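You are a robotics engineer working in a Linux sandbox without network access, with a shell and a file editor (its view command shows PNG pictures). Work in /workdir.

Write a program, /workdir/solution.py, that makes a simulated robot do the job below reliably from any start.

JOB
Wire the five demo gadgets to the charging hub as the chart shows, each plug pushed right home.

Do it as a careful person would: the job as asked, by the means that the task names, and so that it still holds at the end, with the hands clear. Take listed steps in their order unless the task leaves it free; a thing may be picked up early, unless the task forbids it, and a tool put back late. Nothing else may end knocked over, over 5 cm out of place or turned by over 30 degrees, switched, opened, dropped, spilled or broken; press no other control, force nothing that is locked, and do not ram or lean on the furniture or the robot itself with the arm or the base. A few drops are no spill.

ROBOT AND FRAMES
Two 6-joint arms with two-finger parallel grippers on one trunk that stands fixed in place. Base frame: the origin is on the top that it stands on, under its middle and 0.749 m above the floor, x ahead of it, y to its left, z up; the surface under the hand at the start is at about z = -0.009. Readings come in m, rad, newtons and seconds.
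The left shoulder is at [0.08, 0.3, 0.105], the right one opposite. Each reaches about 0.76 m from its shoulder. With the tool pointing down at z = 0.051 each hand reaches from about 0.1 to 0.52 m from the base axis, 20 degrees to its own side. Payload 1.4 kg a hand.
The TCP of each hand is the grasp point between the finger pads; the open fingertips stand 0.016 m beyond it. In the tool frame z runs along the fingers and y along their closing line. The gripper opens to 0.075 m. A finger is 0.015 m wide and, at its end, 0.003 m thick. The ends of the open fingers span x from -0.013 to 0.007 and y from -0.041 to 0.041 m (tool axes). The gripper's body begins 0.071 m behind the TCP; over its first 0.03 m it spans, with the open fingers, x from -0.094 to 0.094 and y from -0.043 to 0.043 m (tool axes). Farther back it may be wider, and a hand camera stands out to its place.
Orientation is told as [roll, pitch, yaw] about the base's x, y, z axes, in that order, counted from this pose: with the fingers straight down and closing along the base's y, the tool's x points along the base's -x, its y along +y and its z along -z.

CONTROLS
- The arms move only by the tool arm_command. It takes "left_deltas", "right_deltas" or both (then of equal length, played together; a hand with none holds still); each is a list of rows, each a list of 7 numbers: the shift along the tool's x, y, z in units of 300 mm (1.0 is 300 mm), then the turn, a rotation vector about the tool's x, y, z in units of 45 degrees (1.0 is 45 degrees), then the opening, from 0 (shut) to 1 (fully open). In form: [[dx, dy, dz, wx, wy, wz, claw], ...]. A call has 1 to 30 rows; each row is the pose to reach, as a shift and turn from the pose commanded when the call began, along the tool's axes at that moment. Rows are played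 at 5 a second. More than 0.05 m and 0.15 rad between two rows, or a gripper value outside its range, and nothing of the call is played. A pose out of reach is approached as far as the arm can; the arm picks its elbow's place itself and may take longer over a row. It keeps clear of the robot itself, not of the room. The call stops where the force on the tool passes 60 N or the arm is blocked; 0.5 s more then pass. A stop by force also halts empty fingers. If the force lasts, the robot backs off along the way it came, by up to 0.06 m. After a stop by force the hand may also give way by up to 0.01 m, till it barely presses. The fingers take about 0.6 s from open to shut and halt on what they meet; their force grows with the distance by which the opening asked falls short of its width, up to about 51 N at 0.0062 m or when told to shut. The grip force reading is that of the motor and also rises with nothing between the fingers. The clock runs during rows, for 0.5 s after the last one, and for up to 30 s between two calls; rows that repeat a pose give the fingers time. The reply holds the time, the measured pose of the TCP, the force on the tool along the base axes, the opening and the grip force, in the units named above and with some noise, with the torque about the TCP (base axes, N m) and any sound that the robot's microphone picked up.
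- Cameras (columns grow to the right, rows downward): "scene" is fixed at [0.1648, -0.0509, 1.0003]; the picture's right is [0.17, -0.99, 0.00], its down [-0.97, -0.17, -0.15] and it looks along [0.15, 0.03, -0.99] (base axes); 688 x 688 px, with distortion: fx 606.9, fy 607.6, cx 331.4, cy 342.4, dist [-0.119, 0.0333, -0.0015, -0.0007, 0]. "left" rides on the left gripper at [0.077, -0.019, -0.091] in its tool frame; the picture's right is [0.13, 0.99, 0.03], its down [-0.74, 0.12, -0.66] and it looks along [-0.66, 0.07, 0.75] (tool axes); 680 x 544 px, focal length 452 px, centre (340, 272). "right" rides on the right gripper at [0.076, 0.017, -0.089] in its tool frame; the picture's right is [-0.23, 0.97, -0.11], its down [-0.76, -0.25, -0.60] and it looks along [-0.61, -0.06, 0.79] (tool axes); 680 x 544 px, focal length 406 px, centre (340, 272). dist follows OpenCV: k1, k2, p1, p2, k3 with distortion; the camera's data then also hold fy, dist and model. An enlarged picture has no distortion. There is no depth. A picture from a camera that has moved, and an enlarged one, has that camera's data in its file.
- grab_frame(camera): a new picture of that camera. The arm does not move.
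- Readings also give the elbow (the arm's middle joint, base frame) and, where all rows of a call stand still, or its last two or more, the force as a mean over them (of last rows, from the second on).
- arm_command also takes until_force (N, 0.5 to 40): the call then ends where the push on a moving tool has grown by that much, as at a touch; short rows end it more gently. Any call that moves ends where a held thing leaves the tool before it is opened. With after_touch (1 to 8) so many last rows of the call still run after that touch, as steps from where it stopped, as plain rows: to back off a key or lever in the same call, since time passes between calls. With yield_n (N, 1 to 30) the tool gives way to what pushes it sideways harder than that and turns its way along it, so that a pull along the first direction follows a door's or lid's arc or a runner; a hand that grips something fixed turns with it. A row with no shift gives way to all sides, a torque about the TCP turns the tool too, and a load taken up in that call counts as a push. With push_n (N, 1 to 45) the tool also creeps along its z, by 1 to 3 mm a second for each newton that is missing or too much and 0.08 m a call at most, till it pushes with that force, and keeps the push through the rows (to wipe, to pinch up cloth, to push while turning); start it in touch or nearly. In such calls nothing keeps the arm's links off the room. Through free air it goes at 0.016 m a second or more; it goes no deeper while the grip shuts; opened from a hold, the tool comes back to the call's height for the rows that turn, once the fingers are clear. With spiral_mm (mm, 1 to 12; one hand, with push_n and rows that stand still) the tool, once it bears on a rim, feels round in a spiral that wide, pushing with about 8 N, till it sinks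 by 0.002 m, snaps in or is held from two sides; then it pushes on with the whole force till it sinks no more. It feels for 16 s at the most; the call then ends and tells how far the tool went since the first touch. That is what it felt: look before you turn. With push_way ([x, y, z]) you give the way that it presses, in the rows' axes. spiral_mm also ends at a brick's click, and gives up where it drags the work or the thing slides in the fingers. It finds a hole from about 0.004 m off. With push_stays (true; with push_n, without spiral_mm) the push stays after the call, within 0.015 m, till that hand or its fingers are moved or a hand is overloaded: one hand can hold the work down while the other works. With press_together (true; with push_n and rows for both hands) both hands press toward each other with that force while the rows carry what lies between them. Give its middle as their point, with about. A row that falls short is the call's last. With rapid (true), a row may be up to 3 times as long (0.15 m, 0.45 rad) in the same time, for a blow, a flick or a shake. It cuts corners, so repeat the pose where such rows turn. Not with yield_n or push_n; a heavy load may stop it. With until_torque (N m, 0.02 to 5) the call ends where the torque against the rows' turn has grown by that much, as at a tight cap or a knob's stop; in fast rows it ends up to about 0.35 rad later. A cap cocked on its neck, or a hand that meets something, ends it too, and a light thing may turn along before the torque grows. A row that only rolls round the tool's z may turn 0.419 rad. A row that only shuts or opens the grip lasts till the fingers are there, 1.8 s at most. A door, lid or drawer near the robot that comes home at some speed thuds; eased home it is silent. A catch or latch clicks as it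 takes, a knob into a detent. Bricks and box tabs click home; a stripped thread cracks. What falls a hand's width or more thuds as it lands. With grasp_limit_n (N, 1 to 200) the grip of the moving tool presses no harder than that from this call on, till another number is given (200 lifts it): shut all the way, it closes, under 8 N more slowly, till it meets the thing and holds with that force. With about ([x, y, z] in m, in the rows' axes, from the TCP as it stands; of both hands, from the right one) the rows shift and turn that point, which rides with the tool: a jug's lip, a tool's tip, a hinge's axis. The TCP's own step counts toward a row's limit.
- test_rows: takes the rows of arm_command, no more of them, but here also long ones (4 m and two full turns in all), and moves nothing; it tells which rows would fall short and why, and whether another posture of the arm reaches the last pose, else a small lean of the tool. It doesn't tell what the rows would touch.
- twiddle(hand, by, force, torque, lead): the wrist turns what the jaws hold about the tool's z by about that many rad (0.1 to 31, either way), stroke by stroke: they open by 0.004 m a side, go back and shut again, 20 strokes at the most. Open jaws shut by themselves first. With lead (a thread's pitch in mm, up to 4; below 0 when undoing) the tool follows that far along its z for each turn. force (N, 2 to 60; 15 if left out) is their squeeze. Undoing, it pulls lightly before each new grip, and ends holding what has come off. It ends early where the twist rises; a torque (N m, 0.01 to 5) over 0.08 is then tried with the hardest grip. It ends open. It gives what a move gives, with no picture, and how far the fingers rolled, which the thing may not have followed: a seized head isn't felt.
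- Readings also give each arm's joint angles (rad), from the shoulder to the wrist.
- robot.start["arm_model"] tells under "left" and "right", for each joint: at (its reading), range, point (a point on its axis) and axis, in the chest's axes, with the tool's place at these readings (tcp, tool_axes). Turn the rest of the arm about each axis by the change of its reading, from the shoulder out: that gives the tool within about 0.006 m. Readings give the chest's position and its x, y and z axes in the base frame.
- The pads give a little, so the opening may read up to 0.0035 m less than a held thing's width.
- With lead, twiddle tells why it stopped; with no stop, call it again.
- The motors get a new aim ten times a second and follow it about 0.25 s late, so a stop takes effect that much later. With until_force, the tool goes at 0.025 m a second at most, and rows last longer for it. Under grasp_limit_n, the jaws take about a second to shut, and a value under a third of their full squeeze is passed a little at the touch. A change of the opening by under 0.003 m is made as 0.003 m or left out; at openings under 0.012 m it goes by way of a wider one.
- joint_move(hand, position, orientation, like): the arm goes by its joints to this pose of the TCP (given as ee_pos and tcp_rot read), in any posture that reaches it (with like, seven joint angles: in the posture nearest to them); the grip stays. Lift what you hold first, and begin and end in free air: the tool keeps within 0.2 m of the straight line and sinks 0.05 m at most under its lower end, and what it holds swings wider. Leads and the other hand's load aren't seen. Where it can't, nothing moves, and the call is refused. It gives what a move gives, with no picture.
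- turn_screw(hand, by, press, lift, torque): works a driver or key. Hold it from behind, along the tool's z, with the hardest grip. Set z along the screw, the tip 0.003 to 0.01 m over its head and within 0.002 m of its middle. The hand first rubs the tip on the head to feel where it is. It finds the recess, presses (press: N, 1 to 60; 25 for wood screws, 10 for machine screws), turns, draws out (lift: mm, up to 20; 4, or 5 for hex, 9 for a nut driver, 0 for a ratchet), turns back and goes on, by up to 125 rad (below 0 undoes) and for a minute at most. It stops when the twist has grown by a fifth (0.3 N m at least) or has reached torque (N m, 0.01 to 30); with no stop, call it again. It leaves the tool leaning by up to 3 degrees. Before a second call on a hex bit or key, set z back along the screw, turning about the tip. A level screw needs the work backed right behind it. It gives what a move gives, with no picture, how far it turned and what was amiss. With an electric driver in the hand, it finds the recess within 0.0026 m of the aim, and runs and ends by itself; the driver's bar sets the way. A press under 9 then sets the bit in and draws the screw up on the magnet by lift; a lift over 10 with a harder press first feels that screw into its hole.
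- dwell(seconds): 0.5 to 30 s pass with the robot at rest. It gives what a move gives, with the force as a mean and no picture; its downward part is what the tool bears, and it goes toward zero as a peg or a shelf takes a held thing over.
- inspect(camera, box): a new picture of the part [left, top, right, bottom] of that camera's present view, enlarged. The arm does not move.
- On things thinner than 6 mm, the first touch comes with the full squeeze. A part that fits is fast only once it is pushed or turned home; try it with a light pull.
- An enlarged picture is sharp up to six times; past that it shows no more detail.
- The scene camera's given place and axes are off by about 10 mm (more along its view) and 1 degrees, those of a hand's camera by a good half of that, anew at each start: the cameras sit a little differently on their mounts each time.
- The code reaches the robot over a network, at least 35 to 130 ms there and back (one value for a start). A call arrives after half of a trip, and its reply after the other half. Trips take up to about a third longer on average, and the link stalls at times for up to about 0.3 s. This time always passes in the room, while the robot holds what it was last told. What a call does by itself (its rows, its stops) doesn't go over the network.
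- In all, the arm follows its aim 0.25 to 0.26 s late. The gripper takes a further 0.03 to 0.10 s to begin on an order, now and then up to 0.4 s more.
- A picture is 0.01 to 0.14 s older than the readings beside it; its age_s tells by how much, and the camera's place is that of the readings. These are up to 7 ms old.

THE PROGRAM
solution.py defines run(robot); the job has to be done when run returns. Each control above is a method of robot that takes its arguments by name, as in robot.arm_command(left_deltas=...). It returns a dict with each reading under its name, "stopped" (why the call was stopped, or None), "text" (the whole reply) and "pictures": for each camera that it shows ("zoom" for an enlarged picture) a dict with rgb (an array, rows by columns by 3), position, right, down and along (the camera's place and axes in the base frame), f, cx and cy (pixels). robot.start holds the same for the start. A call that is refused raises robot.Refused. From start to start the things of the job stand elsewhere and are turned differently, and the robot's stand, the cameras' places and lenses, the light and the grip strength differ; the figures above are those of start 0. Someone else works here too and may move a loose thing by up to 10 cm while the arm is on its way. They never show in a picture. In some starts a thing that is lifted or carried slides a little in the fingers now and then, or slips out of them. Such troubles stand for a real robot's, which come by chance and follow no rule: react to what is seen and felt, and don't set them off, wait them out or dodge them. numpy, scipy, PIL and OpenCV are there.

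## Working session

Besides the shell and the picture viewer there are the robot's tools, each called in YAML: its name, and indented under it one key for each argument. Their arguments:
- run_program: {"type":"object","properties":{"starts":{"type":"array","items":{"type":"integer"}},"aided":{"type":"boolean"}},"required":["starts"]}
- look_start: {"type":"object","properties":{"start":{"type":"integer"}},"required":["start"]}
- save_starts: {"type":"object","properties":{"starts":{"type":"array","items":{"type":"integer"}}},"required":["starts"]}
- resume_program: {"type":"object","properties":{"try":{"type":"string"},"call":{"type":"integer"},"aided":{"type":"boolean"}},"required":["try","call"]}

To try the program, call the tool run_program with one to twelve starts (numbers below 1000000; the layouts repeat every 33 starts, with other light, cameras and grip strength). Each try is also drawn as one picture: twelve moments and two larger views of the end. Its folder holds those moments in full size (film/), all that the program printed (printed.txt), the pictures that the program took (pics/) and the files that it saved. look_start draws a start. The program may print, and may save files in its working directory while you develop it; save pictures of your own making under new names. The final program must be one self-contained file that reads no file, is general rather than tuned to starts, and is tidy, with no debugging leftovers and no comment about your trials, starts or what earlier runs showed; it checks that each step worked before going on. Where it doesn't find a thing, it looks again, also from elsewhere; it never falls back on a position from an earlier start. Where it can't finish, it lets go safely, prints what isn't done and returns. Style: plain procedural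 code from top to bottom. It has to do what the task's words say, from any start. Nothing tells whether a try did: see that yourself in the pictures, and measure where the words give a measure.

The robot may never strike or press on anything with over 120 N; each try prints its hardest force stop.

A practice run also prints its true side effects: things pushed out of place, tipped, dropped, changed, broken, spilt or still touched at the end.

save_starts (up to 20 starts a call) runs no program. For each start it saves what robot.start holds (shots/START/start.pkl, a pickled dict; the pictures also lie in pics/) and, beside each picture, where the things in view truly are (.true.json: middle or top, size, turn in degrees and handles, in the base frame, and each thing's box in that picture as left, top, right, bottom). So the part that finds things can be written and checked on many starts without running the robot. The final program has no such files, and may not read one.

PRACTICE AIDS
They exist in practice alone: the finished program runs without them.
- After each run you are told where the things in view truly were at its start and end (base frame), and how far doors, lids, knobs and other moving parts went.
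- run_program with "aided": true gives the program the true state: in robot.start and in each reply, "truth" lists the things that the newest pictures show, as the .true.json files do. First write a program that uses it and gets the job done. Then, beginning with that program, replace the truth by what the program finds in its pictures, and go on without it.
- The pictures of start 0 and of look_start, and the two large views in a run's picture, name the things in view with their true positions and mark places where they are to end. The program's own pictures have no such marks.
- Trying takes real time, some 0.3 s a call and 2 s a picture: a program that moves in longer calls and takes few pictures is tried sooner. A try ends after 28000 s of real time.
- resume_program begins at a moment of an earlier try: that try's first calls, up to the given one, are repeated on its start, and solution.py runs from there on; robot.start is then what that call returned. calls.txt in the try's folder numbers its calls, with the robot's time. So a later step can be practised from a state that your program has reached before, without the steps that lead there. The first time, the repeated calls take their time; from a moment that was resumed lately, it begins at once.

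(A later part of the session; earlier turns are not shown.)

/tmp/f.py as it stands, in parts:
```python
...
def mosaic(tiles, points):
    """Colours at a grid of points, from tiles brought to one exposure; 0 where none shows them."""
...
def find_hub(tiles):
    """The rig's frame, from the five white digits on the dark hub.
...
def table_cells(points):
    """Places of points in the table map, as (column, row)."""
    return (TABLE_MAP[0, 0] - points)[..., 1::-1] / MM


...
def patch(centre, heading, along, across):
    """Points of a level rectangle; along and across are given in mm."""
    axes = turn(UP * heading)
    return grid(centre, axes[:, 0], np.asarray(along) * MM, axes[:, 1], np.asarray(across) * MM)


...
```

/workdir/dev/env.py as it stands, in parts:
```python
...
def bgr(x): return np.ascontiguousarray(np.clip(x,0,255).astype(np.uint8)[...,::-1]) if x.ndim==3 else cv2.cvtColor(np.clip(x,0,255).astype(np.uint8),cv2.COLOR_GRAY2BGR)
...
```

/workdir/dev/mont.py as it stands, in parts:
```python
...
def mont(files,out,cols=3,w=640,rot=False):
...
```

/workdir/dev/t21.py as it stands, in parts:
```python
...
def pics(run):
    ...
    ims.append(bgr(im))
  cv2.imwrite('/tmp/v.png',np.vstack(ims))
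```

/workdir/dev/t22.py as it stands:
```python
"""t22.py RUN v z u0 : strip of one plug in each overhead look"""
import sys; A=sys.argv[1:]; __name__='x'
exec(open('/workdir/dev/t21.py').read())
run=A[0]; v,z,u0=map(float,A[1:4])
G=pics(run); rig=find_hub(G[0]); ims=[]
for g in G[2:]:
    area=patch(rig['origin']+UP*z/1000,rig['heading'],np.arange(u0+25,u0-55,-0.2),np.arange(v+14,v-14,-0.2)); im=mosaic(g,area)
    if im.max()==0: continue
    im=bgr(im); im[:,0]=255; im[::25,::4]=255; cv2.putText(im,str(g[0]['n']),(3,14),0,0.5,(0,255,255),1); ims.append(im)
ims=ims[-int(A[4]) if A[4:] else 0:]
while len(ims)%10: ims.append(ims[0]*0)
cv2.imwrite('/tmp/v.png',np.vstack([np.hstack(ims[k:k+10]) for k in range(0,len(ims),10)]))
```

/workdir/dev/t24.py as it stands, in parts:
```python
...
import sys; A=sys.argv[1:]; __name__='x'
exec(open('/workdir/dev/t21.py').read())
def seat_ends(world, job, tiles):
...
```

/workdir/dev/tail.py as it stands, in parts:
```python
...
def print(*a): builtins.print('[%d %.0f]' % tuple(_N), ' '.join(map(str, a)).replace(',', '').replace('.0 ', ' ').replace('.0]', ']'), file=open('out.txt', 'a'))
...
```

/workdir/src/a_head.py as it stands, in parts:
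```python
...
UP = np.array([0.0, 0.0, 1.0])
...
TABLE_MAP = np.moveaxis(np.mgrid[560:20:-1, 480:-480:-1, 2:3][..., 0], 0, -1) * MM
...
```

View /workdir/runs/068_start97/film.png

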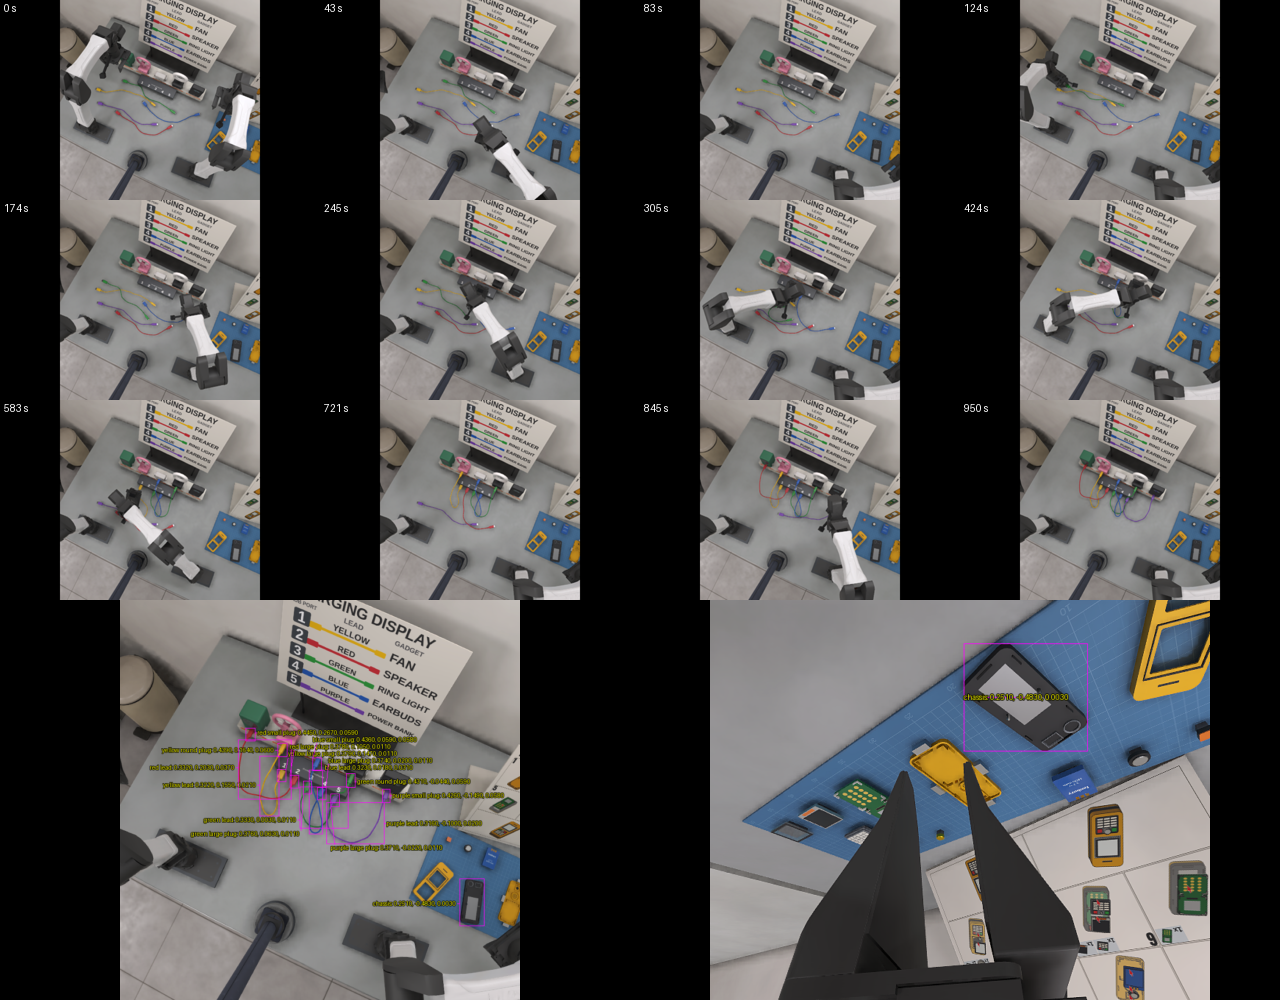

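```bash
cd /workdir && cat > dev/t27.py <<'P'
"""t27.py RUN.. : the gadget plugs in the last overhead look"""
import sys; A=sys.argv[1:]; __name__='x'
exec(open('/workdir/dev/t21.py').read())
rows=[]
for run in A:
    G=pics(run); rig=find_hub(G[0]); g=[g for g in G if len(g)>1][-1]; ims=[]
    for v in (208,104,0,-104,-208):
        area=patch(rig['origin']+UP*0.068,rig['heading'],np.arange(80,20,-0.2),np.arange(v+22,v-22,-0.2)); im=bgr(mosaic(g,area)); im[:,0]=255; ims.append(im)
    r=np.hstack(ims); cv2.putText(r,run,(3,14),0,0.5,(0,255,255),1); rows.append(r)
cv2.imwrite('/tmp/v.png',np.vstack(rows))
P
python3 dev/t27.py 068_start97 049_start64 068_start101; grep -h "yellow round\|green round" runs/049_start64/printed.txt | tail -3 | cut -c1-300; grep -n "push home" runs/049_start64/printed.txt | cut -c1-250 | head -12
```

```text
(no output)
```

View /tmp/v.png

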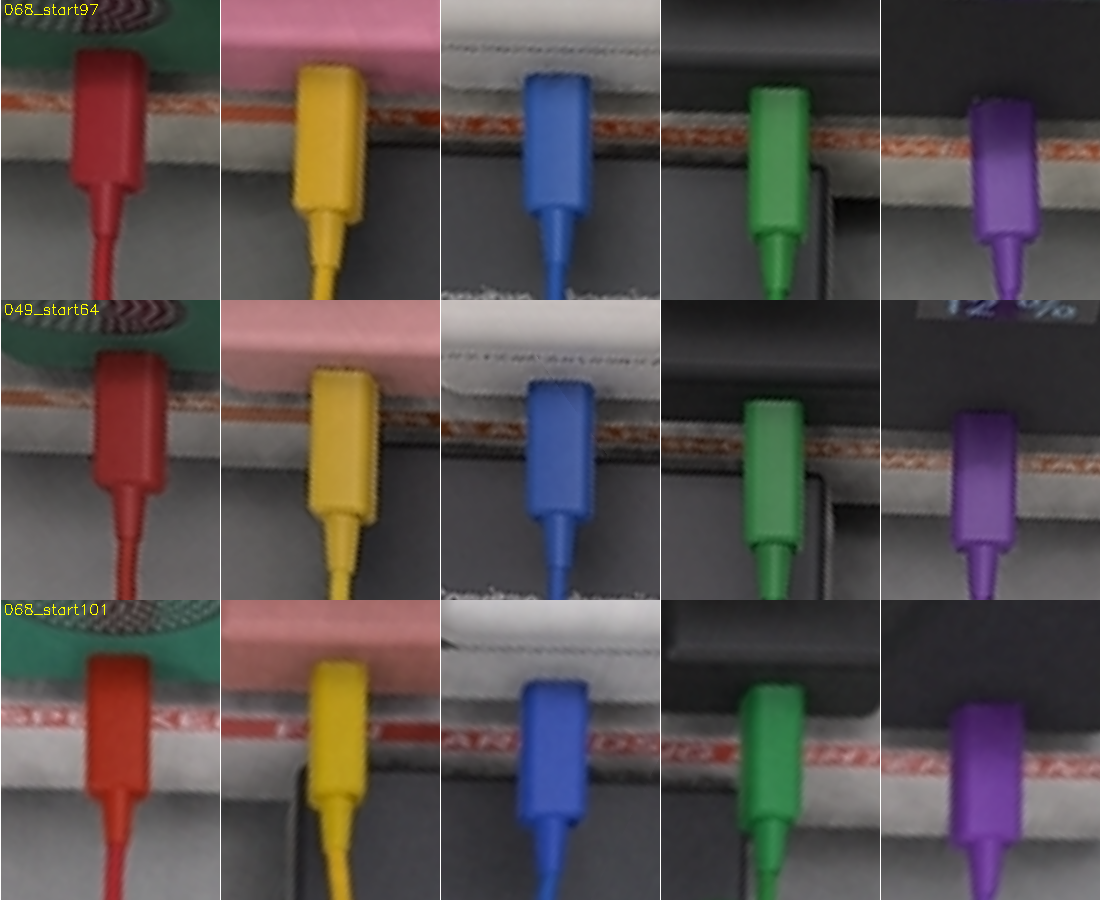

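```bash
cd /workdir && cat dev/t23.py; python3 dev/t22.py 068_start99 0 27 0 20; cp /tmp/v.png /tmp/a.png; python3 dev/t22.py 068_start95 43 27 0 10; cp /tmp/v.png /tmp/b.png; python3 dev/t22.py 068_start108 43 27 0 10; python3 -c "
import cv2,numpy as np
cv2.imwrite('/tmp/v.png',cv2.resize(np.vstack([cv2.imread(f) for f in('/tmp/a.png','/tmp/b.png','/tmp/v.png')]),None,fx=0.8,fy=0.8))"
```

```text
"""t23.py RUN n.. : overhead mosaics of a run without dumps"""
import sys; A=sys.argv[1:]; __name__='x'
exec(open('/workdir/dev/t21.py').read())
G=pics(A[0]); ims=[]; cols=2; crop=False
for a in A[1:]:
    if a[0]=='c': cols=int(a[1:]); crop=True; c=table_cells(find_hub(G[0])['origin']).astype(int); continue
    g=[g for g in G if g[0]['n']<=int(a)][-1]; im=bgr(mosaic(g,TABLE_MAP))
    if crop: im=np.pad(im,((100,100),(100,100),(0,0)))[c[1]+20:c[1]+340,c[0]+100-250:c[0]+100+250].copy()
    cv2.putText(im,str(g[0]['n']),(3,20),0,0.7,(0,255,255),2); ims.append(im)
mont(ims,'/tmp/v.png',cols,1500//cols)
```

View /tmp/v.png

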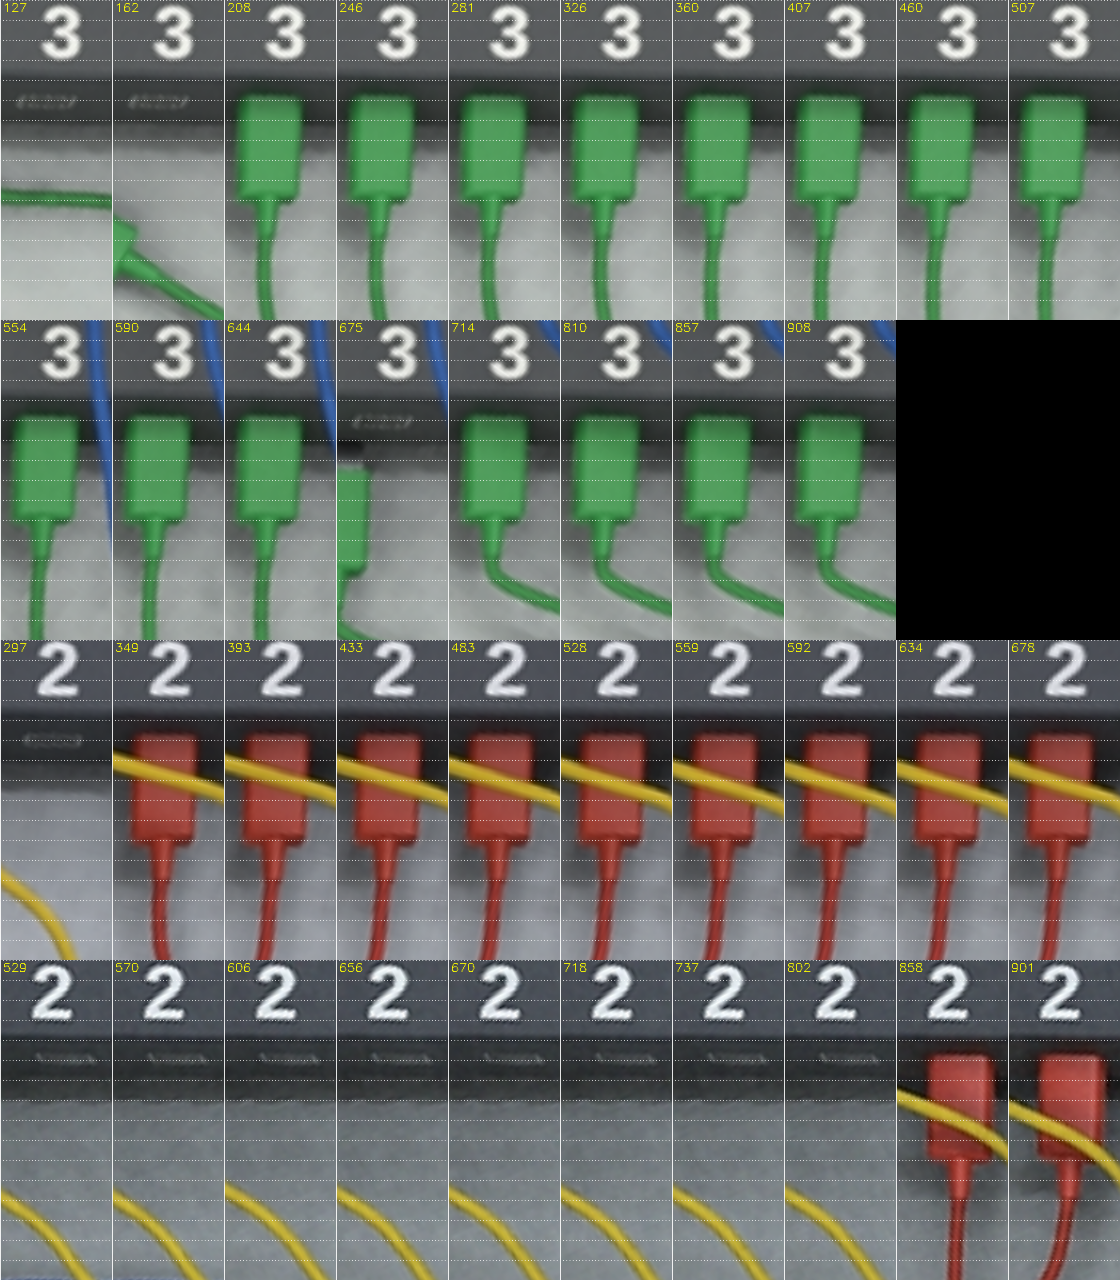

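View /workdir/runs/068_start101/film.png

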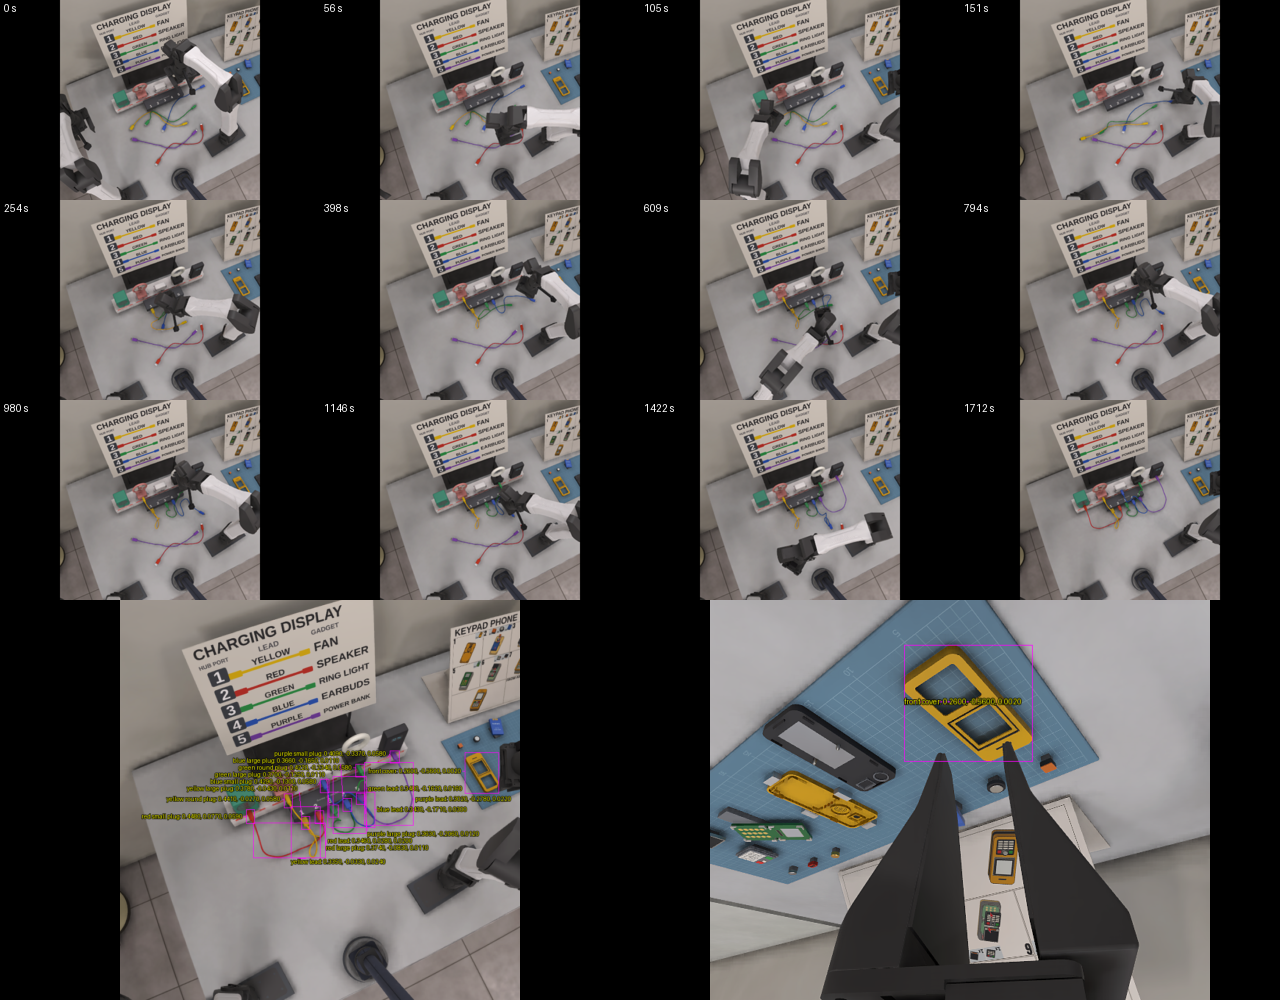

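```bash
cd /workdir && python3 - <<'P'
import sys; __name__='x'
exec(open('/workdir/dev/t21.py').read())
G=pics('068_start101'); print([g[0]['n'] for g in G])
P
python3 - <<'P'
import subprocess,sys
sys.argv=['x']; __name__='x'
exec(open('/workdir/dev/t21.py').read())
G=pics('068_start101'); c=table_cells(find_hub(G[0])['origin']).astype(int); ims=[]
for g in [g for g in G[2:] if len(g)>1]:
    im=bgr(mosaic(g,TABLE_MAP)); im=np.pad(im,((100,100),(100,100),(0,0)))[c[1]+30:c[1]+290,c[0]+100-130:c[0]+100+190].copy()
    cv2.putText(im,str(g[0]['n']),(3,20),0,0.7,(0,255,255),2); ims.append(im)
print(len(ims)); mont(ims[3:39],'/tmp/v.png',6,270)
P
```

```text
[8, 91, 132, 168, 217, 263, 311, 355, 390, 428, 459, 530, 555, 570, 594, 625, 650, 691, 753, 786, 821, 932, 1036, 1071, 1116, 1151, 1225, 1278, 1291, 1326, 1376, 1423, 1464, 1505, 1551, 1592, 1635, 1693, 1761]
37
```

View /tmp/v.png

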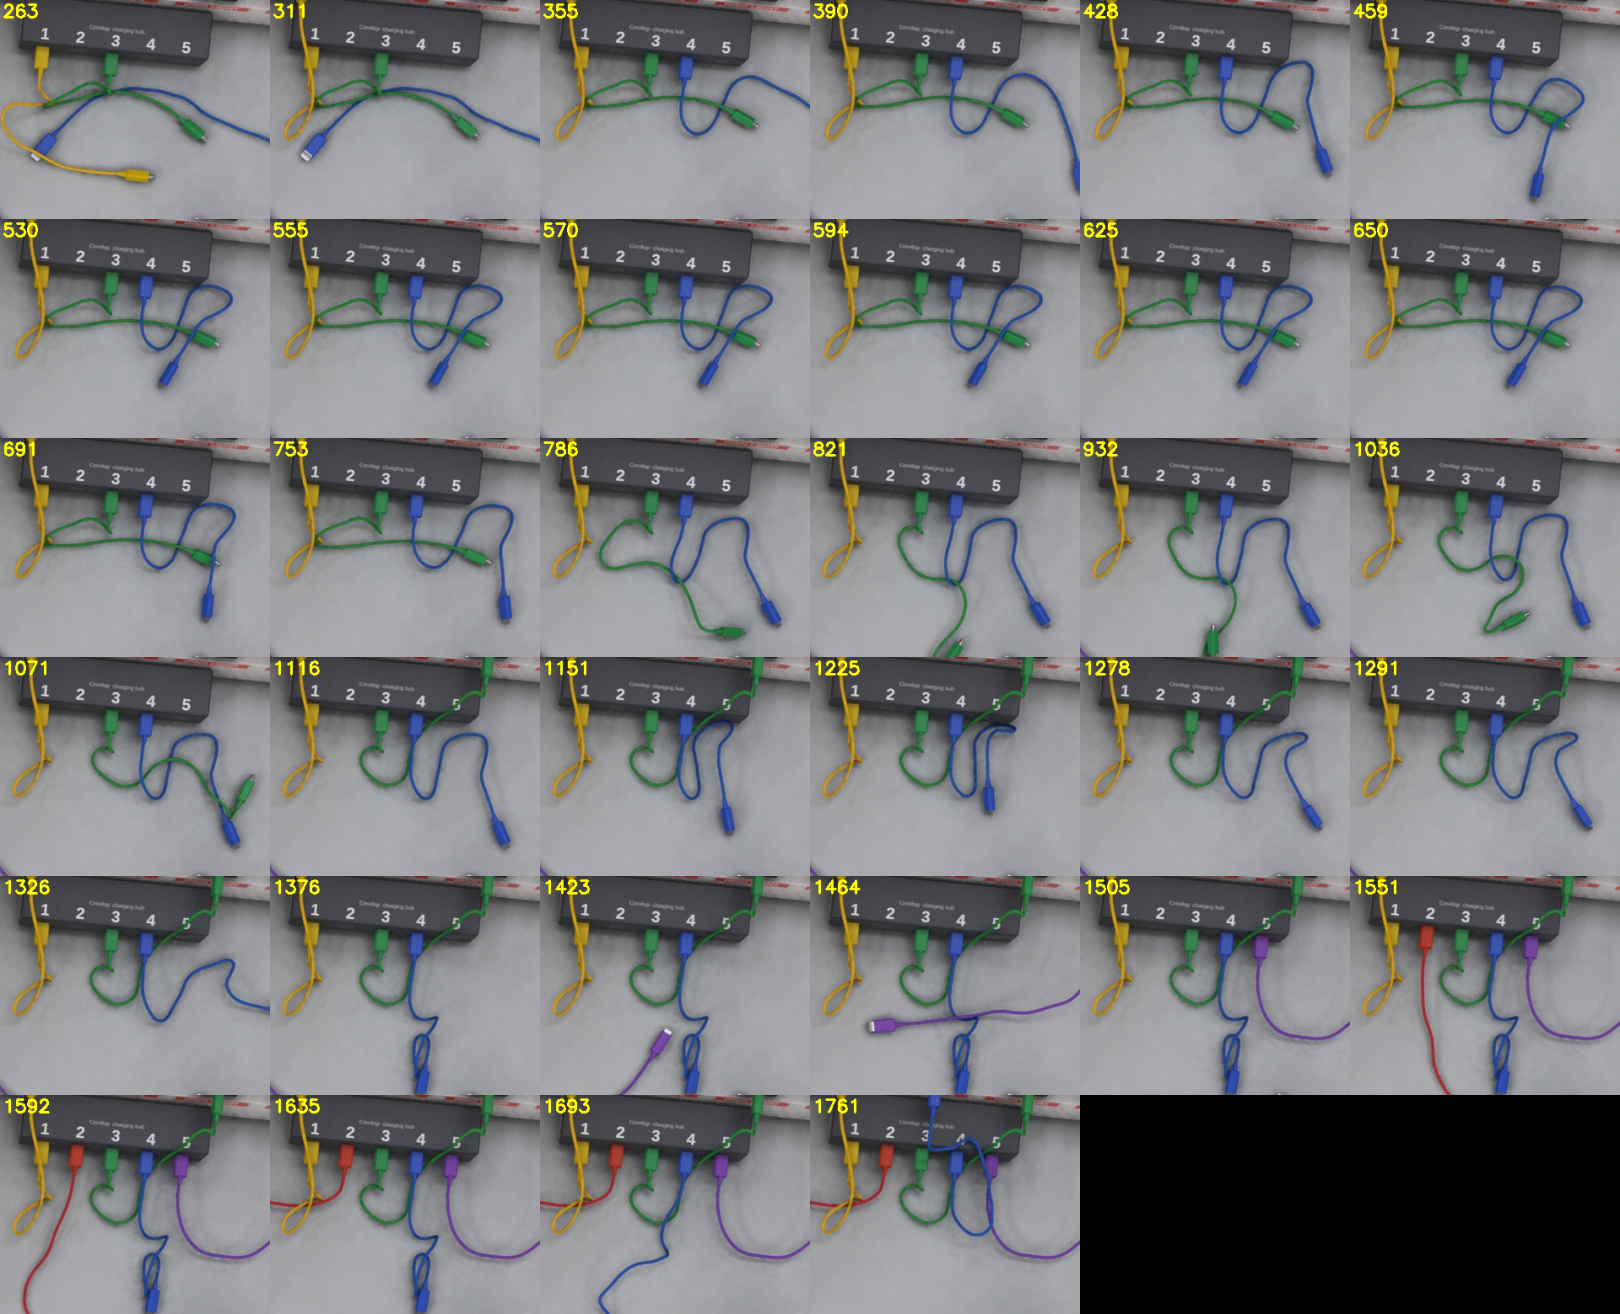

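run_program:
  starts: [113,114,117,123,124,126,127,131,137,119,109]

```text
start 113: the program ran to its end; ended at 754 s after 611 calls; force stops 0; side effects: none; picture: runs/069_start113/film.png
truly, at the start (base frame, m): yellow lead middle [0.298, 0.156, -0.004]; yellow large plug middle [0.243, 0.317, -0.002], turned 19.0 degrees; yellow round plug middle [0.353, -0.009, 0.0], turned -161.0 degrees; red lead middle [0.102, -0.005, -0.004]; red large plug middle [0.077, 0.152, -0.002], turned -14.0 degrees; red small plug middle [0.219, -0.097, -0.002], turned -94.0 degrees; green lead middle [0.331, -0.062, -0.004]; green large plug middle [0.317, 0.107, 0.002], turned -1.0 degrees; green round plug middle [0.367, -0.232, 0.0], turned -167.0 degrees; blue lead middle [0.279, 0.005, -0.003]; blue large plug middle [0.346, 0.148, -0.002], turned -46.0 degrees; blue small plug middle [0.316, -0.148, -0.002], turned -146.0 degrees; purple lead middle [0.198, 0.117, -0.004]; purple large plug middle [0.139, 0.269, -0.002], turned 40.0 degrees; purple small plug middle [0.221, -0.048, -0.002], turned -160.0 degrees; front cover middle [0.385, -0.428, 0.003], turned -63.0 degrees
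truly, at the end (base frame, m): yellow lead middle [0.305, 0.085, 0.015]; yellow large plug middle [0.345, 0.101, 0.012], turned -77.0 degrees; yellow round plug middle [0.397, 0.135, 0.061], turned 147.0 degrees; red lead middle [0.287, 0.151, 0.025]; red large plug middle [0.354, 0.061, 0.012], turned -78.0 degrees; red small plug middle [0.375, 0.237, 0.059], turned -77.0 degrees; green lead middle [0.325, -0.057, 0.016]; green large plug middle [0.363, 0.021, 0.012], turned -76.0 degrees; green round plug middle [0.442, -0.068, 0.061], turned -77.0 degrees; blue lead middle [0.32, 0.02, 0.021]; blue large plug middle [0.372, -0.019, 0.013], turned -79.0 degrees; blue small plug middle [0.421, 0.034, 0.059], turned -77.0 degrees; purple lead middle [0.346, -0.145, 0.024]; purple large plug middle [0.382, -0.059, 0.013], turned -77.0 degrees; purple small plug middle [0.467, -0.169, 0.06], turned -77.0 degrees; front cover middle [0.385, -0.428, 0.003], turned -63.0 degrees

start 114: the program ran to its end; ended at 821 s after 644 calls; force stops 0; side effects: none; picture: runs/069_start114/film.png
truly, at the start (base frame, m): yellow lead middle [0.314, -0.006, -0.001]; yellow large plug middle [0.294, 0.155, 0.001], turned 10.0 degrees; yellow round plug middle [0.28, -0.17, 0.002], turned 164.0 degrees; red lead middle [0.145, 0.011, -0.001]; red large plug middle [0.226, 0.117, 0.001], turned -93.0 degrees; red small plug middle [0.163, -0.151, 0.001], turned -166.0 degrees; green lead middle [0.318, -0.082, 0.001]; green large plug middle [0.388, 0.071, 0.001], turned -31.0 degrees; green round plug middle [0.313, -0.246, 0.002], turned -165.0 degrees; blue lead middle [0.23, -0.12, -0.001]; blue large plug middle [0.284, 0.033, 0.001], turned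 -14.0 degrees; blue small plug middle [0.266, -0.258, 0.001], turned -141.0 degrees; purple lead middle [0.361, -0.117, -0.001]; purple large plug middle [0.405, 0.043, 0.001], turned -6.0 degrees; purple small plug middle [0.36, -0.264, 0.001], turned -143.0 degrees; camera module middle [0.346, -0.48, 0.011], turned -100.0 degrees
truly, at the end (base frame, m): yellow lead middle [0.384, -0.006, 0.038]; yellow large plug middle [0.402, 0.029, 0.016], turned -100.0 degrees; yellow round plug middle [0.468, 0.035, 0.062], turned -99.0 degrees; red lead middle [0.365, 0.094, 0.033]; red large plug middle [0.395, -0.014, 0.016], turned -100.0 degrees; red small plug middle [0.483, 0.139, 0.063], turned -100.0 degrees; green lead middle [0.328, -0.123, 0.019]; green large plug middle [0.388, -0.056, 0.016], turned -100.0 degrees; green round plug middle [0.433, -0.17, 0.062], turned -99.0 degrees; blue lead middle [0.335, -0.091, 0.023]; blue large plug middle [0.38, -0.099, 0.016], turned -100.0 degrees; blue small plug middle [0.448, -0.066, 0.062], turned -100.0 degrees; purple lead middle [0.321, -0.181, 0.028]; purple large plug middle [0.373, -0.141, 0.016], turned -100.0 degrees; purple small plug middle [0.412, -0.271, 0.062], turned -100.0 degrees; front cover middle [0.219, -0.482, 0.006], turned -128.0 degrees

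start 117: the program ran to its end; ended at 795 s after 661 calls; force stops 0; side effects: none; picture: runs/069_start117/film.png
truly, at the start (base frame, m): yellow lead middle [0.318, 0.07, 0.002]; yellow large plug middle [0.286, 0.239, 0.004], turned 11.0 degrees; yellow round plug middle [0.341, -0.1, 0.005], turned -178.0 degrees; red lead middle [0.166, 0.021, 0.002]; red large plug middle [0.125, 0.186, 0.004], turned 16.0 degrees; red small plug middle [0.153, -0.143, 0.004], turned 157.0 degrees; green lead middle [0.309, -0.095, 0.004]; green large plug middle [0.364, 0.062, 0.005], turned -3.0 degrees; green round plug middle [0.288, -0.245, 0.005], turned -138.0 degrees; blue lead middle [0.365, -0.156, 0.002]; blue large plug middle [0.35, 0.015, 0.004], turned 1.0 degrees; blue small plug middle [0.392, -0.325, 0.004], turned -170.0 degrees; purple lead middle [0.204, 0.076, 0.002]; purple large plug middle [0.248, 0.236, 0.004], turned -15.0 degrees; purple small plug middle [0.25, -0.066, 0.004], turned -132.0 degrees; camera module middle [0.365, -0.43, 0.015], turned -93.0 degrees
truly, at the end (base frame, m): yellow lead middle [0.323, 0.056, 0.026]; yellow large plug middle [0.359, 0.084, 0.02], turned -93.0 degrees; yellow round plug middle [0.425, 0.097, 0.065], turned -93.0 degrees; red lead middle [0.314, 0.142, 0.036]; red large plug middle [0.357, 0.041, 0.02], turned -93.0 degrees; red small plug middle [0.427, 0.201, 0.066], turned -93.0 degrees; green lead middle [0.303, -0.07, 0.022]; green large plug middle [0.355, -0.003, 0.02], turned -93.0 degrees; green round plug middle [0.414, -0.111, 0.065], turned -92.0 degrees; blue lead middle [0.31, -0.054, 0.026]; blue large plug middle [0.353, -0.047, 0.02], turned -94.0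 degrees; blue small plug middle [0.416, -0.007, 0.066], turned -93.0 degrees; purple lead middle [0.294, -0.163, 0.029]; purple large plug middle [0.35, -0.091, 0.02], turned -93.0 degrees; purple small plug middle [0.406, -0.214, 0.066], turned -92.0 degrees; chassis middle [0.222, -0.536, 0.011], turned -91.0 degrees

start 123: the program ran to its end; ended at 962 s after 753 calls; force stops 0; side effects: none; picture: runs/069_start123/film.png
truly, at the start (base frame, m): yellow lead middle [0.219, 0.055, -0.007]; yellow large plug middle [0.27, 0.211, -0.005], turned -22.0 degrees; yellow round plug middle [0.208, -0.105, -0.004], turned 170.0 degrees; red lead middle [0.121, 0.012, -0.007]; red large plug middle [0.193, 0.147, -0.005], turned -44.0 degrees; red small plug middle [0.173, -0.121, -0.005], turned -132.0 degrees; green lead middle [0.345, -0.004, -0.006]; green large plug middle [0.427, 0.145, -0.005], turned -28.0 degrees; green round plug middle [0.267, -0.157, -0.003], turned 153.0 degrees; blue lead middle [0.291, -0.105, -0.006]; blue large plug middle [0.366, 0.048, -0.002], turned -24.0 degrees; blue small plug middle [0.213, -0.256, -0.005], turned 153.0 degrees; purple lead middle [0.361, 0.054, -0.006]; purple large plug middle [0.374, 0.224, -0.005], turned -5.0 degrees; purple small plug middle [0.345, -0.116, -0.005], turned 172.0 degrees; camera module middle [0.309, -0.436, 0.005], turned -102.0 degrees
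truly, at the end (base frame, m): yellow lead middle [0.351, 0.048, 0.01]; yellow large plug middle [0.383, 0.066, 0.009], turned -102.0 degrees; yellow round plug middle [0.447, 0.076, 0.056], turned -102.0 degrees; red lead middle [0.352, 0.137, 0.021]; red large plug middle [0.375, 0.026, 0.009], turned -102.0 degrees; red small plug middle [0.466, 0.178, 0.056], turned -102.0 degrees; green lead middle [0.302, -0.067, 0.016]; green large plug middle [0.367, -0.014, 0.009], turned -102.0 degrees; green round plug middle [0.405, -0.128, 0.057], turned -101.0 degrees; blue lead middle [0.329, -0.05, 0.02]; blue large plug middle [0.359, -0.054, 0.009], turned -101.0 degrees; blue small plug middle [0.424, -0.026, 0.057], turned 79.0 degrees; purple lead middle [0.286, -0.152, 0.015]; purple large plug middle [0.351, -0.094, 0.009], turned -102.0 degrees; purple small plug middle [0.382, -0.23, 0.056], turned -102.0 degrees; chassis middle [0.147, -0.545, 0.002], turned -105.0 degrees

start 124: the program ran to its end; ended at 965 s after 763 calls; force stops 0; side effects: none; picture: runs/069_start124/film.png
truly, at the start (base frame, m): yellow lead middle [0.335, 0.101, -0.004]; yellow large plug middle [0.385, 0.264, -0.003], turned -17.0 degrees; yellow round plug middle [0.285, -0.065, -0.001], turned 163.0 degrees; red lead middle [0.179, 0.085, -0.005]; red large plug middle [0.12, 0.242, -0.003], turned 18.0 degrees; red small plug middle [0.187, -0.08, -0.003], turned 163.0 degrees; green lead middle [0.353, 0.035, -0.002]; green large plug middle [0.34, 0.202, -0.002], turned 10.0 degrees; green round plug middle [0.357, -0.12, 0.0], turned -130.0 degrees; blue lead middle [0.242, 0.051, -0.005]; blue large plug middle [0.247, 0.221, -0.003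], turned -3.0 degrees; blue small plug middle [0.237, -0.118, -0.003], turned 166.0 degrees; purple lead middle [0.361, 0.138, 0.003]; purple large plug middle [0.354, 0.307, -0.003], turned -3.0 degrees; purple small plug middle [0.39, -0.026, 0.032], turned -163.0 degrees; camera module middle [0.303, -0.389, 0.008], turned -104.0 degrees
truly, at the end (base frame, m): yellow lead middle [0.344, 0.11, 0.022]; yellow large plug middle [0.397, 0.111, 0.011], turned -108.0 degrees; yellow round plug middle [0.461, 0.116, 0.06], turned -104.0 degrees; red lead middle [0.361, 0.169, 0.024]; red large plug middle [0.39, 0.069, 0.011], turned -105.0 degrees; red small plug middle [0.483, 0.216, 0.056], turned -100.0 degrees; green lead middle [0.326, -0.023, 0.011]; green large plug middle [0.38, 0.03, 0.012], turned -105.0 degrees; green round plug middle [0.409, -0.086, 0.061], turned -102.0 degrees; blue lead middle [0.328, -0.01, 0.017]; blue large plug middle [0.37, -0.01, 0.011], turned -105.0 degrees; blue small plug middle [0.437, 0.015, 0.059], turned -104.0 degrees; purple lead middle [0.289, -0.111, 0.019]; purple large plug middle [0.358, -0.049, 0.011], turned -104.0 degrees; purple small plug middle [0.385, -0.187, 0.059], turned -104.0 degrees; chassis middle [0.157, -0.496, 0.004], turned -88.0 degrees

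start 126: the program ran to its end; ended at 1082 s after 895 calls; force stops 0; side effects: none; picture: runs/069_start126/film.png
truly, at the start (base frame, m): yellow lead middle [0.294, -0.039, -0.003]; yellow large plug middle [0.285, 0.132, -0.003], turned 1.0 degrees; yellow round plug middle [0.298, -0.21, -0.001], turned 176.0 degrees; red lead middle [0.101, -0.018, -0.004]; red large plug middle [0.077, 0.149, -0.003], turned -1.0 degrees; red small plug middle [0.148, -0.179, -0.002], turned -179.0 degrees; green lead middle [0.185, 0.013, -0.004]; green large plug middle [0.147, 0.176, -0.003], turned 15.0 degrees; green round plug middle [0.182, -0.157, -0.001], turned 172.0 degrees; blue lead middle [0.283, -0.12, -0.004]; blue large plug middle [0.299, 0.05, -0.002], turned 0.0 degrees; blue small plug middle [0.267, -0.289, -0.002], turned 178.0 degrees; purple lead middle [0.252, 0.148, -0.004]; purple large plug middle [0.278, 0.313, -0.003], turned -18.0 degrees; purple small plug middle [0.256, -0.015, -0.002], turned 166.0 degrees; camera module middle [0.32, -0.41, 0.008], turned -91.0 degrees
truly, at the end (base frame, m): yellow lead middle [0.261, 0.073, 0.02]; yellow large plug middle [0.298, 0.098, 0.012], turned -91.0 degrees; yellow round plug middle [0.361, 0.119, 0.059], turned -91.0 degrees; red lead middle [0.253, 0.135, 0.052]; red large plug middle [0.295, 0.058, 0.012], turned -93.0 degrees; red small plug middle [0.359, 0.222, 0.059], turned -91.0 degrees; green lead middle [0.243, -0.053, 0.023]; green large plug middle [0.297, 0.016, 0.012], turned -91.0 degrees; green round plug middle [0.357, -0.089, 0.059], turned -91.0 degrees; blue lead middle [0.25, -0.024, 0.023]; blue large plug middle [0.296, -0.025, 0.012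], turned -93.0 degrees; blue small plug middle [0.356, 0.015, 0.059], turned -90.0 degrees; purple lead middle [0.246, -0.149, 0.018]; purple large plug middle [0.296, -0.067, 0.012], turned -91.0 degrees; purple small plug middle [0.353, -0.193, 0.059], turned -91.0 degrees; chassis middle [0.195, -0.551, 0.004], turned -86.0 degrees

start 127: the program ran to its end; ended at 1187 s after 1056 calls; force stops 0; side effects: none; picture: runs/069_start127/film.png
truly, at the start (base frame, m): yellow lead middle [0.397, 0.168, -0.003]; yellow large plug middle [0.393, 0.307, -0.003], turned 63.0 degrees; yellow round plug middle [0.38, 0.002, -0.002], turned 177.0 degrees; red lead middle [0.119, 0.048, -0.005]; red large plug middle [0.203, 0.189, -0.004], turned -50.0 degrees; red small plug middle [0.127, -0.109, -0.004], turned -151.0 degrees; green lead middle [0.368, -0.07, -0.005]; green large plug middle [0.368, 0.102, -0.004], turned 0.0 degrees; green round plug middle [0.359, -0.242, -0.002], turned 175.0 degrees; blue lead middle [0.345, 0.086, -0.004]; blue large plug middle [0.409, 0.243, -0.004], turned -17.0 degrees; blue small plug middle [0.322, -0.076, -0.004], turned -171.0 degrees; purple lead middle [0.375, 0.015, -0.002]; purple large plug middle [0.423, 0.172, -0.004], turned -12.0 degrees; purple small plug middle [0.392, -0.125, -0.003], turned -139.0 degrees; camera module middle [0.35, -0.369, 0.007], turned -101.0 degrees
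truly, at the end (base frame, m): yellow lead middle [0.394, 0.093, 0.028]; yellow large plug middle [0.414, 0.138, 0.012], turned -97.0 degrees; yellow round plug middle [0.479, 0.144, 0.058], turned -97.0 degrees; red lead middle [0.385, 0.208, 0.02]; red large plug middle [0.407, 0.097, 0.011], turned -101.0 degrees; red small plug middle [0.498, 0.247, 0.058], turned -100.0 degrees; green lead middle [0.336, -0.001, 0.015]; green large plug middle [0.399, 0.055, 0.011], turned -101.0 degrees; green round plug middle [0.44, -0.06, 0.057], turned -100.0 degrees; blue lead middle [0.365, 0.061, 0.023]; blue large plug middle [0.391, 0.013, 0.012], turned -104.0 degrees; blue small plug middle [0.459, 0.043, 0.058], turned -99.0 degrees; purple lead middle [0.381, -0.039, 0.036]; purple large plug middle [0.383, -0.03, 0.012], turned -101.0 degrees; purple small plug middle [0.419, -0.159, 0.058], turned 71.0 degrees; chassis middle [0.197, -0.479, 0.003], turned -72.0 degrees

start 131: the program ran to its end; ended at 1128 s after 892 calls; force stops 0; side effects: none; picture: runs/069_start131/film.png
truly, at the start (base frame, m): yellow lead middle [0.275, 0.215, -0.007]; yellow large plug middle [0.218, 0.37, -0.006], turned 37.0 degrees; yellow round plug middle [0.295, 0.043, -0.004], turned -173.0 degrees; red lead middle [0.238, 0.114, -0.007]; red large plug middle [0.219, 0.282, -0.006], turned 3.0 degrees; red small plug middle [0.261, -0.053, -0.006], turned -168.0 degrees; green lead middle [0.286, 0.052, -0.007]; green large plug middle [0.254, 0.22, -0.006], turned 12.0 degrees; green round plug middle [0.318, -0.119, -0.004], turned -169.0 degrees; blue lead middle [0.235, -0.034, -0.008]; blue large plug middle [0.18, 0.127, -0.006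], turned 19.0 degrees; blue small plug middle [0.29, -0.196, -0.006], turned -161.0 degrees; purple lead middle [0.094, 0.071, -0.008]; purple large plug middle [0.16, 0.223, -0.006], turned -11.0 degrees; purple small plug middle [0.091, -0.082, -0.006], turned -150.0 degrees; camera module middle [0.426, -0.289, 0.004], turned -77.0 degrees
truly, at the end (base frame, m): yellow lead middle [0.242, 0.169, 0.017]; yellow large plug middle [0.279, 0.198, 0.009], turned -77.0 degrees; yellow round plug middle [0.33, 0.232, 0.058], turned -76.0 degrees; red lead middle [0.219, 0.242, 0.028]; red large plug middle [0.289, 0.158, 0.009], turned -77.0 degrees; red small plug middle [0.307, 0.334, 0.057], turned -76.0 degrees; green lead middle [0.261, 0.037, 0.014]; green large plug middle [0.298, 0.118, 0.009], turned -77.0 degrees; green round plug middle [0.378, 0.03, 0.057], turned -76.0 degrees; blue lead middle [0.277, 0.053, 0.013]; blue large plug middle [0.308, 0.077, 0.009], turned -76.0 degrees; blue small plug middle [0.356, 0.131, 0.056], turned -76.0 degrees; purple lead middle [0.283, -0.049, 0.019]; purple large plug middle [0.318, 0.037, 0.009], turned -76.0 degrees; purple small plug middle [0.404, -0.071, 0.056], turned -76.0 degrees; chassis middle [0.343, -0.452, 0.001], turned -83.0 degrees

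start 137: the program ran to its end; ended at 2517 s after 2266 calls; force stops 0; side effects: none; picture: runs/069_start137/film.png
truly, at the start (base frame, m): yellow lead middle [0.27, -0.057, 0.004]; yellow large plug middle [0.217, 0.08, 0.004], turned 27.0 degrees; yellow round plug middle [0.31, -0.219, 0.003], turned -171.0 degrees; red lead middle [0.161, -0.194, 0.001]; red large plug middle [0.14, -0.042, 0.002], turned -19.0 degrees; red small plug middle [0.254, -0.314, 0.004], turned -123.0 degrees; green lead middle [0.272, -0.135, 0.003]; green large plug middle [0.179, 0.0, 0.002], turned 50.0 degrees; green round plug middle [0.315, -0.3, 0.003], turned -171.0 degrees; blue lead middle [0.247, -0.131, 0.003]; blue large plug middle [0.21, 0.017, 0.002], turned 30.0 degrees; blue small plug middle [0.165, -0.25, 0.002], turned 112.0 degrees; purple lead middle [0.251, -0.084, 0.002]; purple large plug middle [0.304, 0.058, 0.004], turned -56.0 degrees; purple small plug middle [0.227, -0.252, 0.002], turned 174.0 degrees; wiring chart middle [0.541, -0.195, 0.207], turned -92.0 degrees
truly, at the end (base frame, m): yellow lead middle [0.259, 0.024, 0.044]; yellow large plug middle [0.313, 0.01, 0.016], turned -94.0 degrees; yellow round plug middle [0.373, 0.029, 0.064], turned -91.0 degrees; red lead middle [0.275, 0.066, 0.027]; red large plug middle [0.312, -0.032, 0.016], turned -92.0 degrees; red small plug middle [0.376, 0.133, 0.063], turned -91.0 degrees; green lead middle [0.287, -0.078, 0.048]; green large plug middle [0.311, -0.073, 0.015], turned -92.0 degrees; green round plug middle [0.365, -0.165, 0.059], turned 87.0 degrees; blue lead middle [0.277, -0.086, 0.025]; blue large plug middle [0.31, -0.114, 0.016], turned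 -93.0 degrees; blue small plug middle [0.37, -0.075, 0.063], turned -91.0 degrees; purple lead middle [0.284, -0.196, 0.021]; purple large plug middle [0.309, -0.156, 0.017], turned -90.0 degrees; purple small plug middle [0.36, -0.278, 0.063], turned -102.0 degrees; front cover middle [0.205, -0.51, 0.007], turned -114.0 degrees

start 119: the program ran to its end; ended at 1059 s after 837 calls; force stops 0; side effects: none; picture: runs/069_start119/film.png
truly, at the start (base frame, m): yellow lead middle [0.295, 0.061, -0.004]; yellow large plug middle [0.275, 0.231, -0.003], turned 7.0 degrees; yellow round plug middle [0.313, -0.11, -0.001], turned -176.0 degrees; red lead middle [0.226, -0.143, -0.004]; red large plug middle [0.154, 0.012, -0.003], turned 25.0 degrees; red small plug middle [0.297, -0.298, -0.003], turned -155.0 degrees; green lead middle [0.327, -0.005, -0.004]; green large plug middle [0.33, 0.166, -0.003], turned -2.0 degrees; green round plug middle [0.32, -0.177, -0.001], turned 173.0 degrees; blue lead middle [0.213, -0.021, -0.003]; blue large plug middle [0.218, 0.15, -0.003], turned 0.0 degrees; blue small plug middle [0.216, -0.19, -0.003], turned -174.0 degrees; purple lead middle [0.226, 0.054, -0.001]; purple large plug middle [0.247, 0.214, -0.001], turned -14.0 degrees; purple small plug middle [0.276, -0.079, -0.001], turned -154.0 degrees; camera module middle [0.394, -0.415, 0.008], turned -87.0 degrees
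truly, at the end (base frame, m): yellow lead middle [0.304, 0.059, 0.019]; yellow large plug middle [0.336, 0.092, 0.012], turned -87.0 degrees; yellow round plug middle [0.396, 0.115, 0.059], turned -87.0 degrees; red lead middle [0.285, 0.147, 0.03]; red large plug middle [0.338, 0.05, 0.012], turned -87.0 degrees; red small plug middle [0.389, 0.219, 0.059], turned -87.0 degrees; green lead middle [0.293, -0.067, 0.017]; green large plug middle [0.341, 0.008, 0.012], turned -87.0 degrees; green round plug middle [0.407, -0.093, 0.059], turned -87.0 degrees; blue lead middle [0.288, -0.007, 0.018]; blue large plug middle [0.343, -0.034, 0.012], turned -88.0 degrees; blue small plug middle [0.4, 0.011, 0.058], turned -86.0 degrees; purple lead middle [0.304, -0.158, 0.021]; purple large plug middle [0.345, -0.076, 0.013], turned -87.0 degrees; purple small plug middle [0.412, -0.196, 0.059], turned -87.0 degrees; front cover middle [0.264, -0.448, 0.003], turned -52.0 degrees

start 109: the program ran to its end; ended at 873 s after 724 calls; force stops 0; side effects: none; picture: runs/069_start109/film.png
truly, at the start (base frame, m): yellow lead middle [0.343, 0.072, -0.001]; yellow large plug middle [0.354, 0.242, 0.0], turned -4.0 degrees; yellow round plug middle [0.332, -0.098, 0.001], turned 176.0 degrees; red lead middle [0.261, -0.105, 0.001]; red large plug middle [0.153, -0.002, 0.001], turned 86.0 degrees; red small plug middle [0.329, -0.254, 0.001], turned -137.0 degrees; green lead middle [0.345, 0.055, 0.001]; green large plug middle [0.279, 0.209, 0.0], turned 28.0 degrees; green round plug middle [0.363, -0.11, 0.002], turned 171.0 degrees; blue lead middle [0.401, -0.11, -0.001]; blue large plug middle [0.38, 0.05, 0.0], turned -14.0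 degrees; blue small plug middle [0.437, -0.273, 0.001], turned 179.0 degrees; purple lead middle [0.227, -0.025, 0.0]; purple large plug middle [0.183, 0.111, 0.003], turned -18.0 degrees; purple small plug middle [0.323, -0.163, 0.001], turned -140.0 degrees; front cover middle [0.4, -0.439, 0.006], turned -107.0 degrees
truly, at the end (base frame, m): yellow lead middle [0.34, 0.076, 0.018]; yellow large plug middle [0.378, 0.1, 0.014], turned -81.0 degrees; yellow round plug middle [0.436, 0.132, 0.061], turned -81.0 degrees; red lead middle [0.325, 0.156, 0.026]; red large plug middle [0.384, 0.06, 0.015], turned -81.0 degrees; red small plug middle [0.416, 0.234, 0.063], turned -80.0 degrees; green lead middle [0.356, -0.048, 0.017]; green large plug middle [0.39, 0.02, 0.015], turned -81.0 degrees; green round plug middle [0.468, -0.074, 0.061], turned 101.0 degrees; blue lead middle [0.37, -0.045, 0.017]; blue large plug middle [0.397, -0.02, 0.015], turned -81.0 degrees; blue small plug middle [0.448, 0.027, 0.061], turned -77.0 degrees; purple lead middle [0.371, -0.146, 0.023]; purple large plug middle [0.403, -0.061, 0.016], turned -80.0 degrees; purple small plug middle [0.481, -0.176, 0.062], turned -81.0 degrees; front cover middle [0.4, -0.439, 0.006], turned -107.0 degrees
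```

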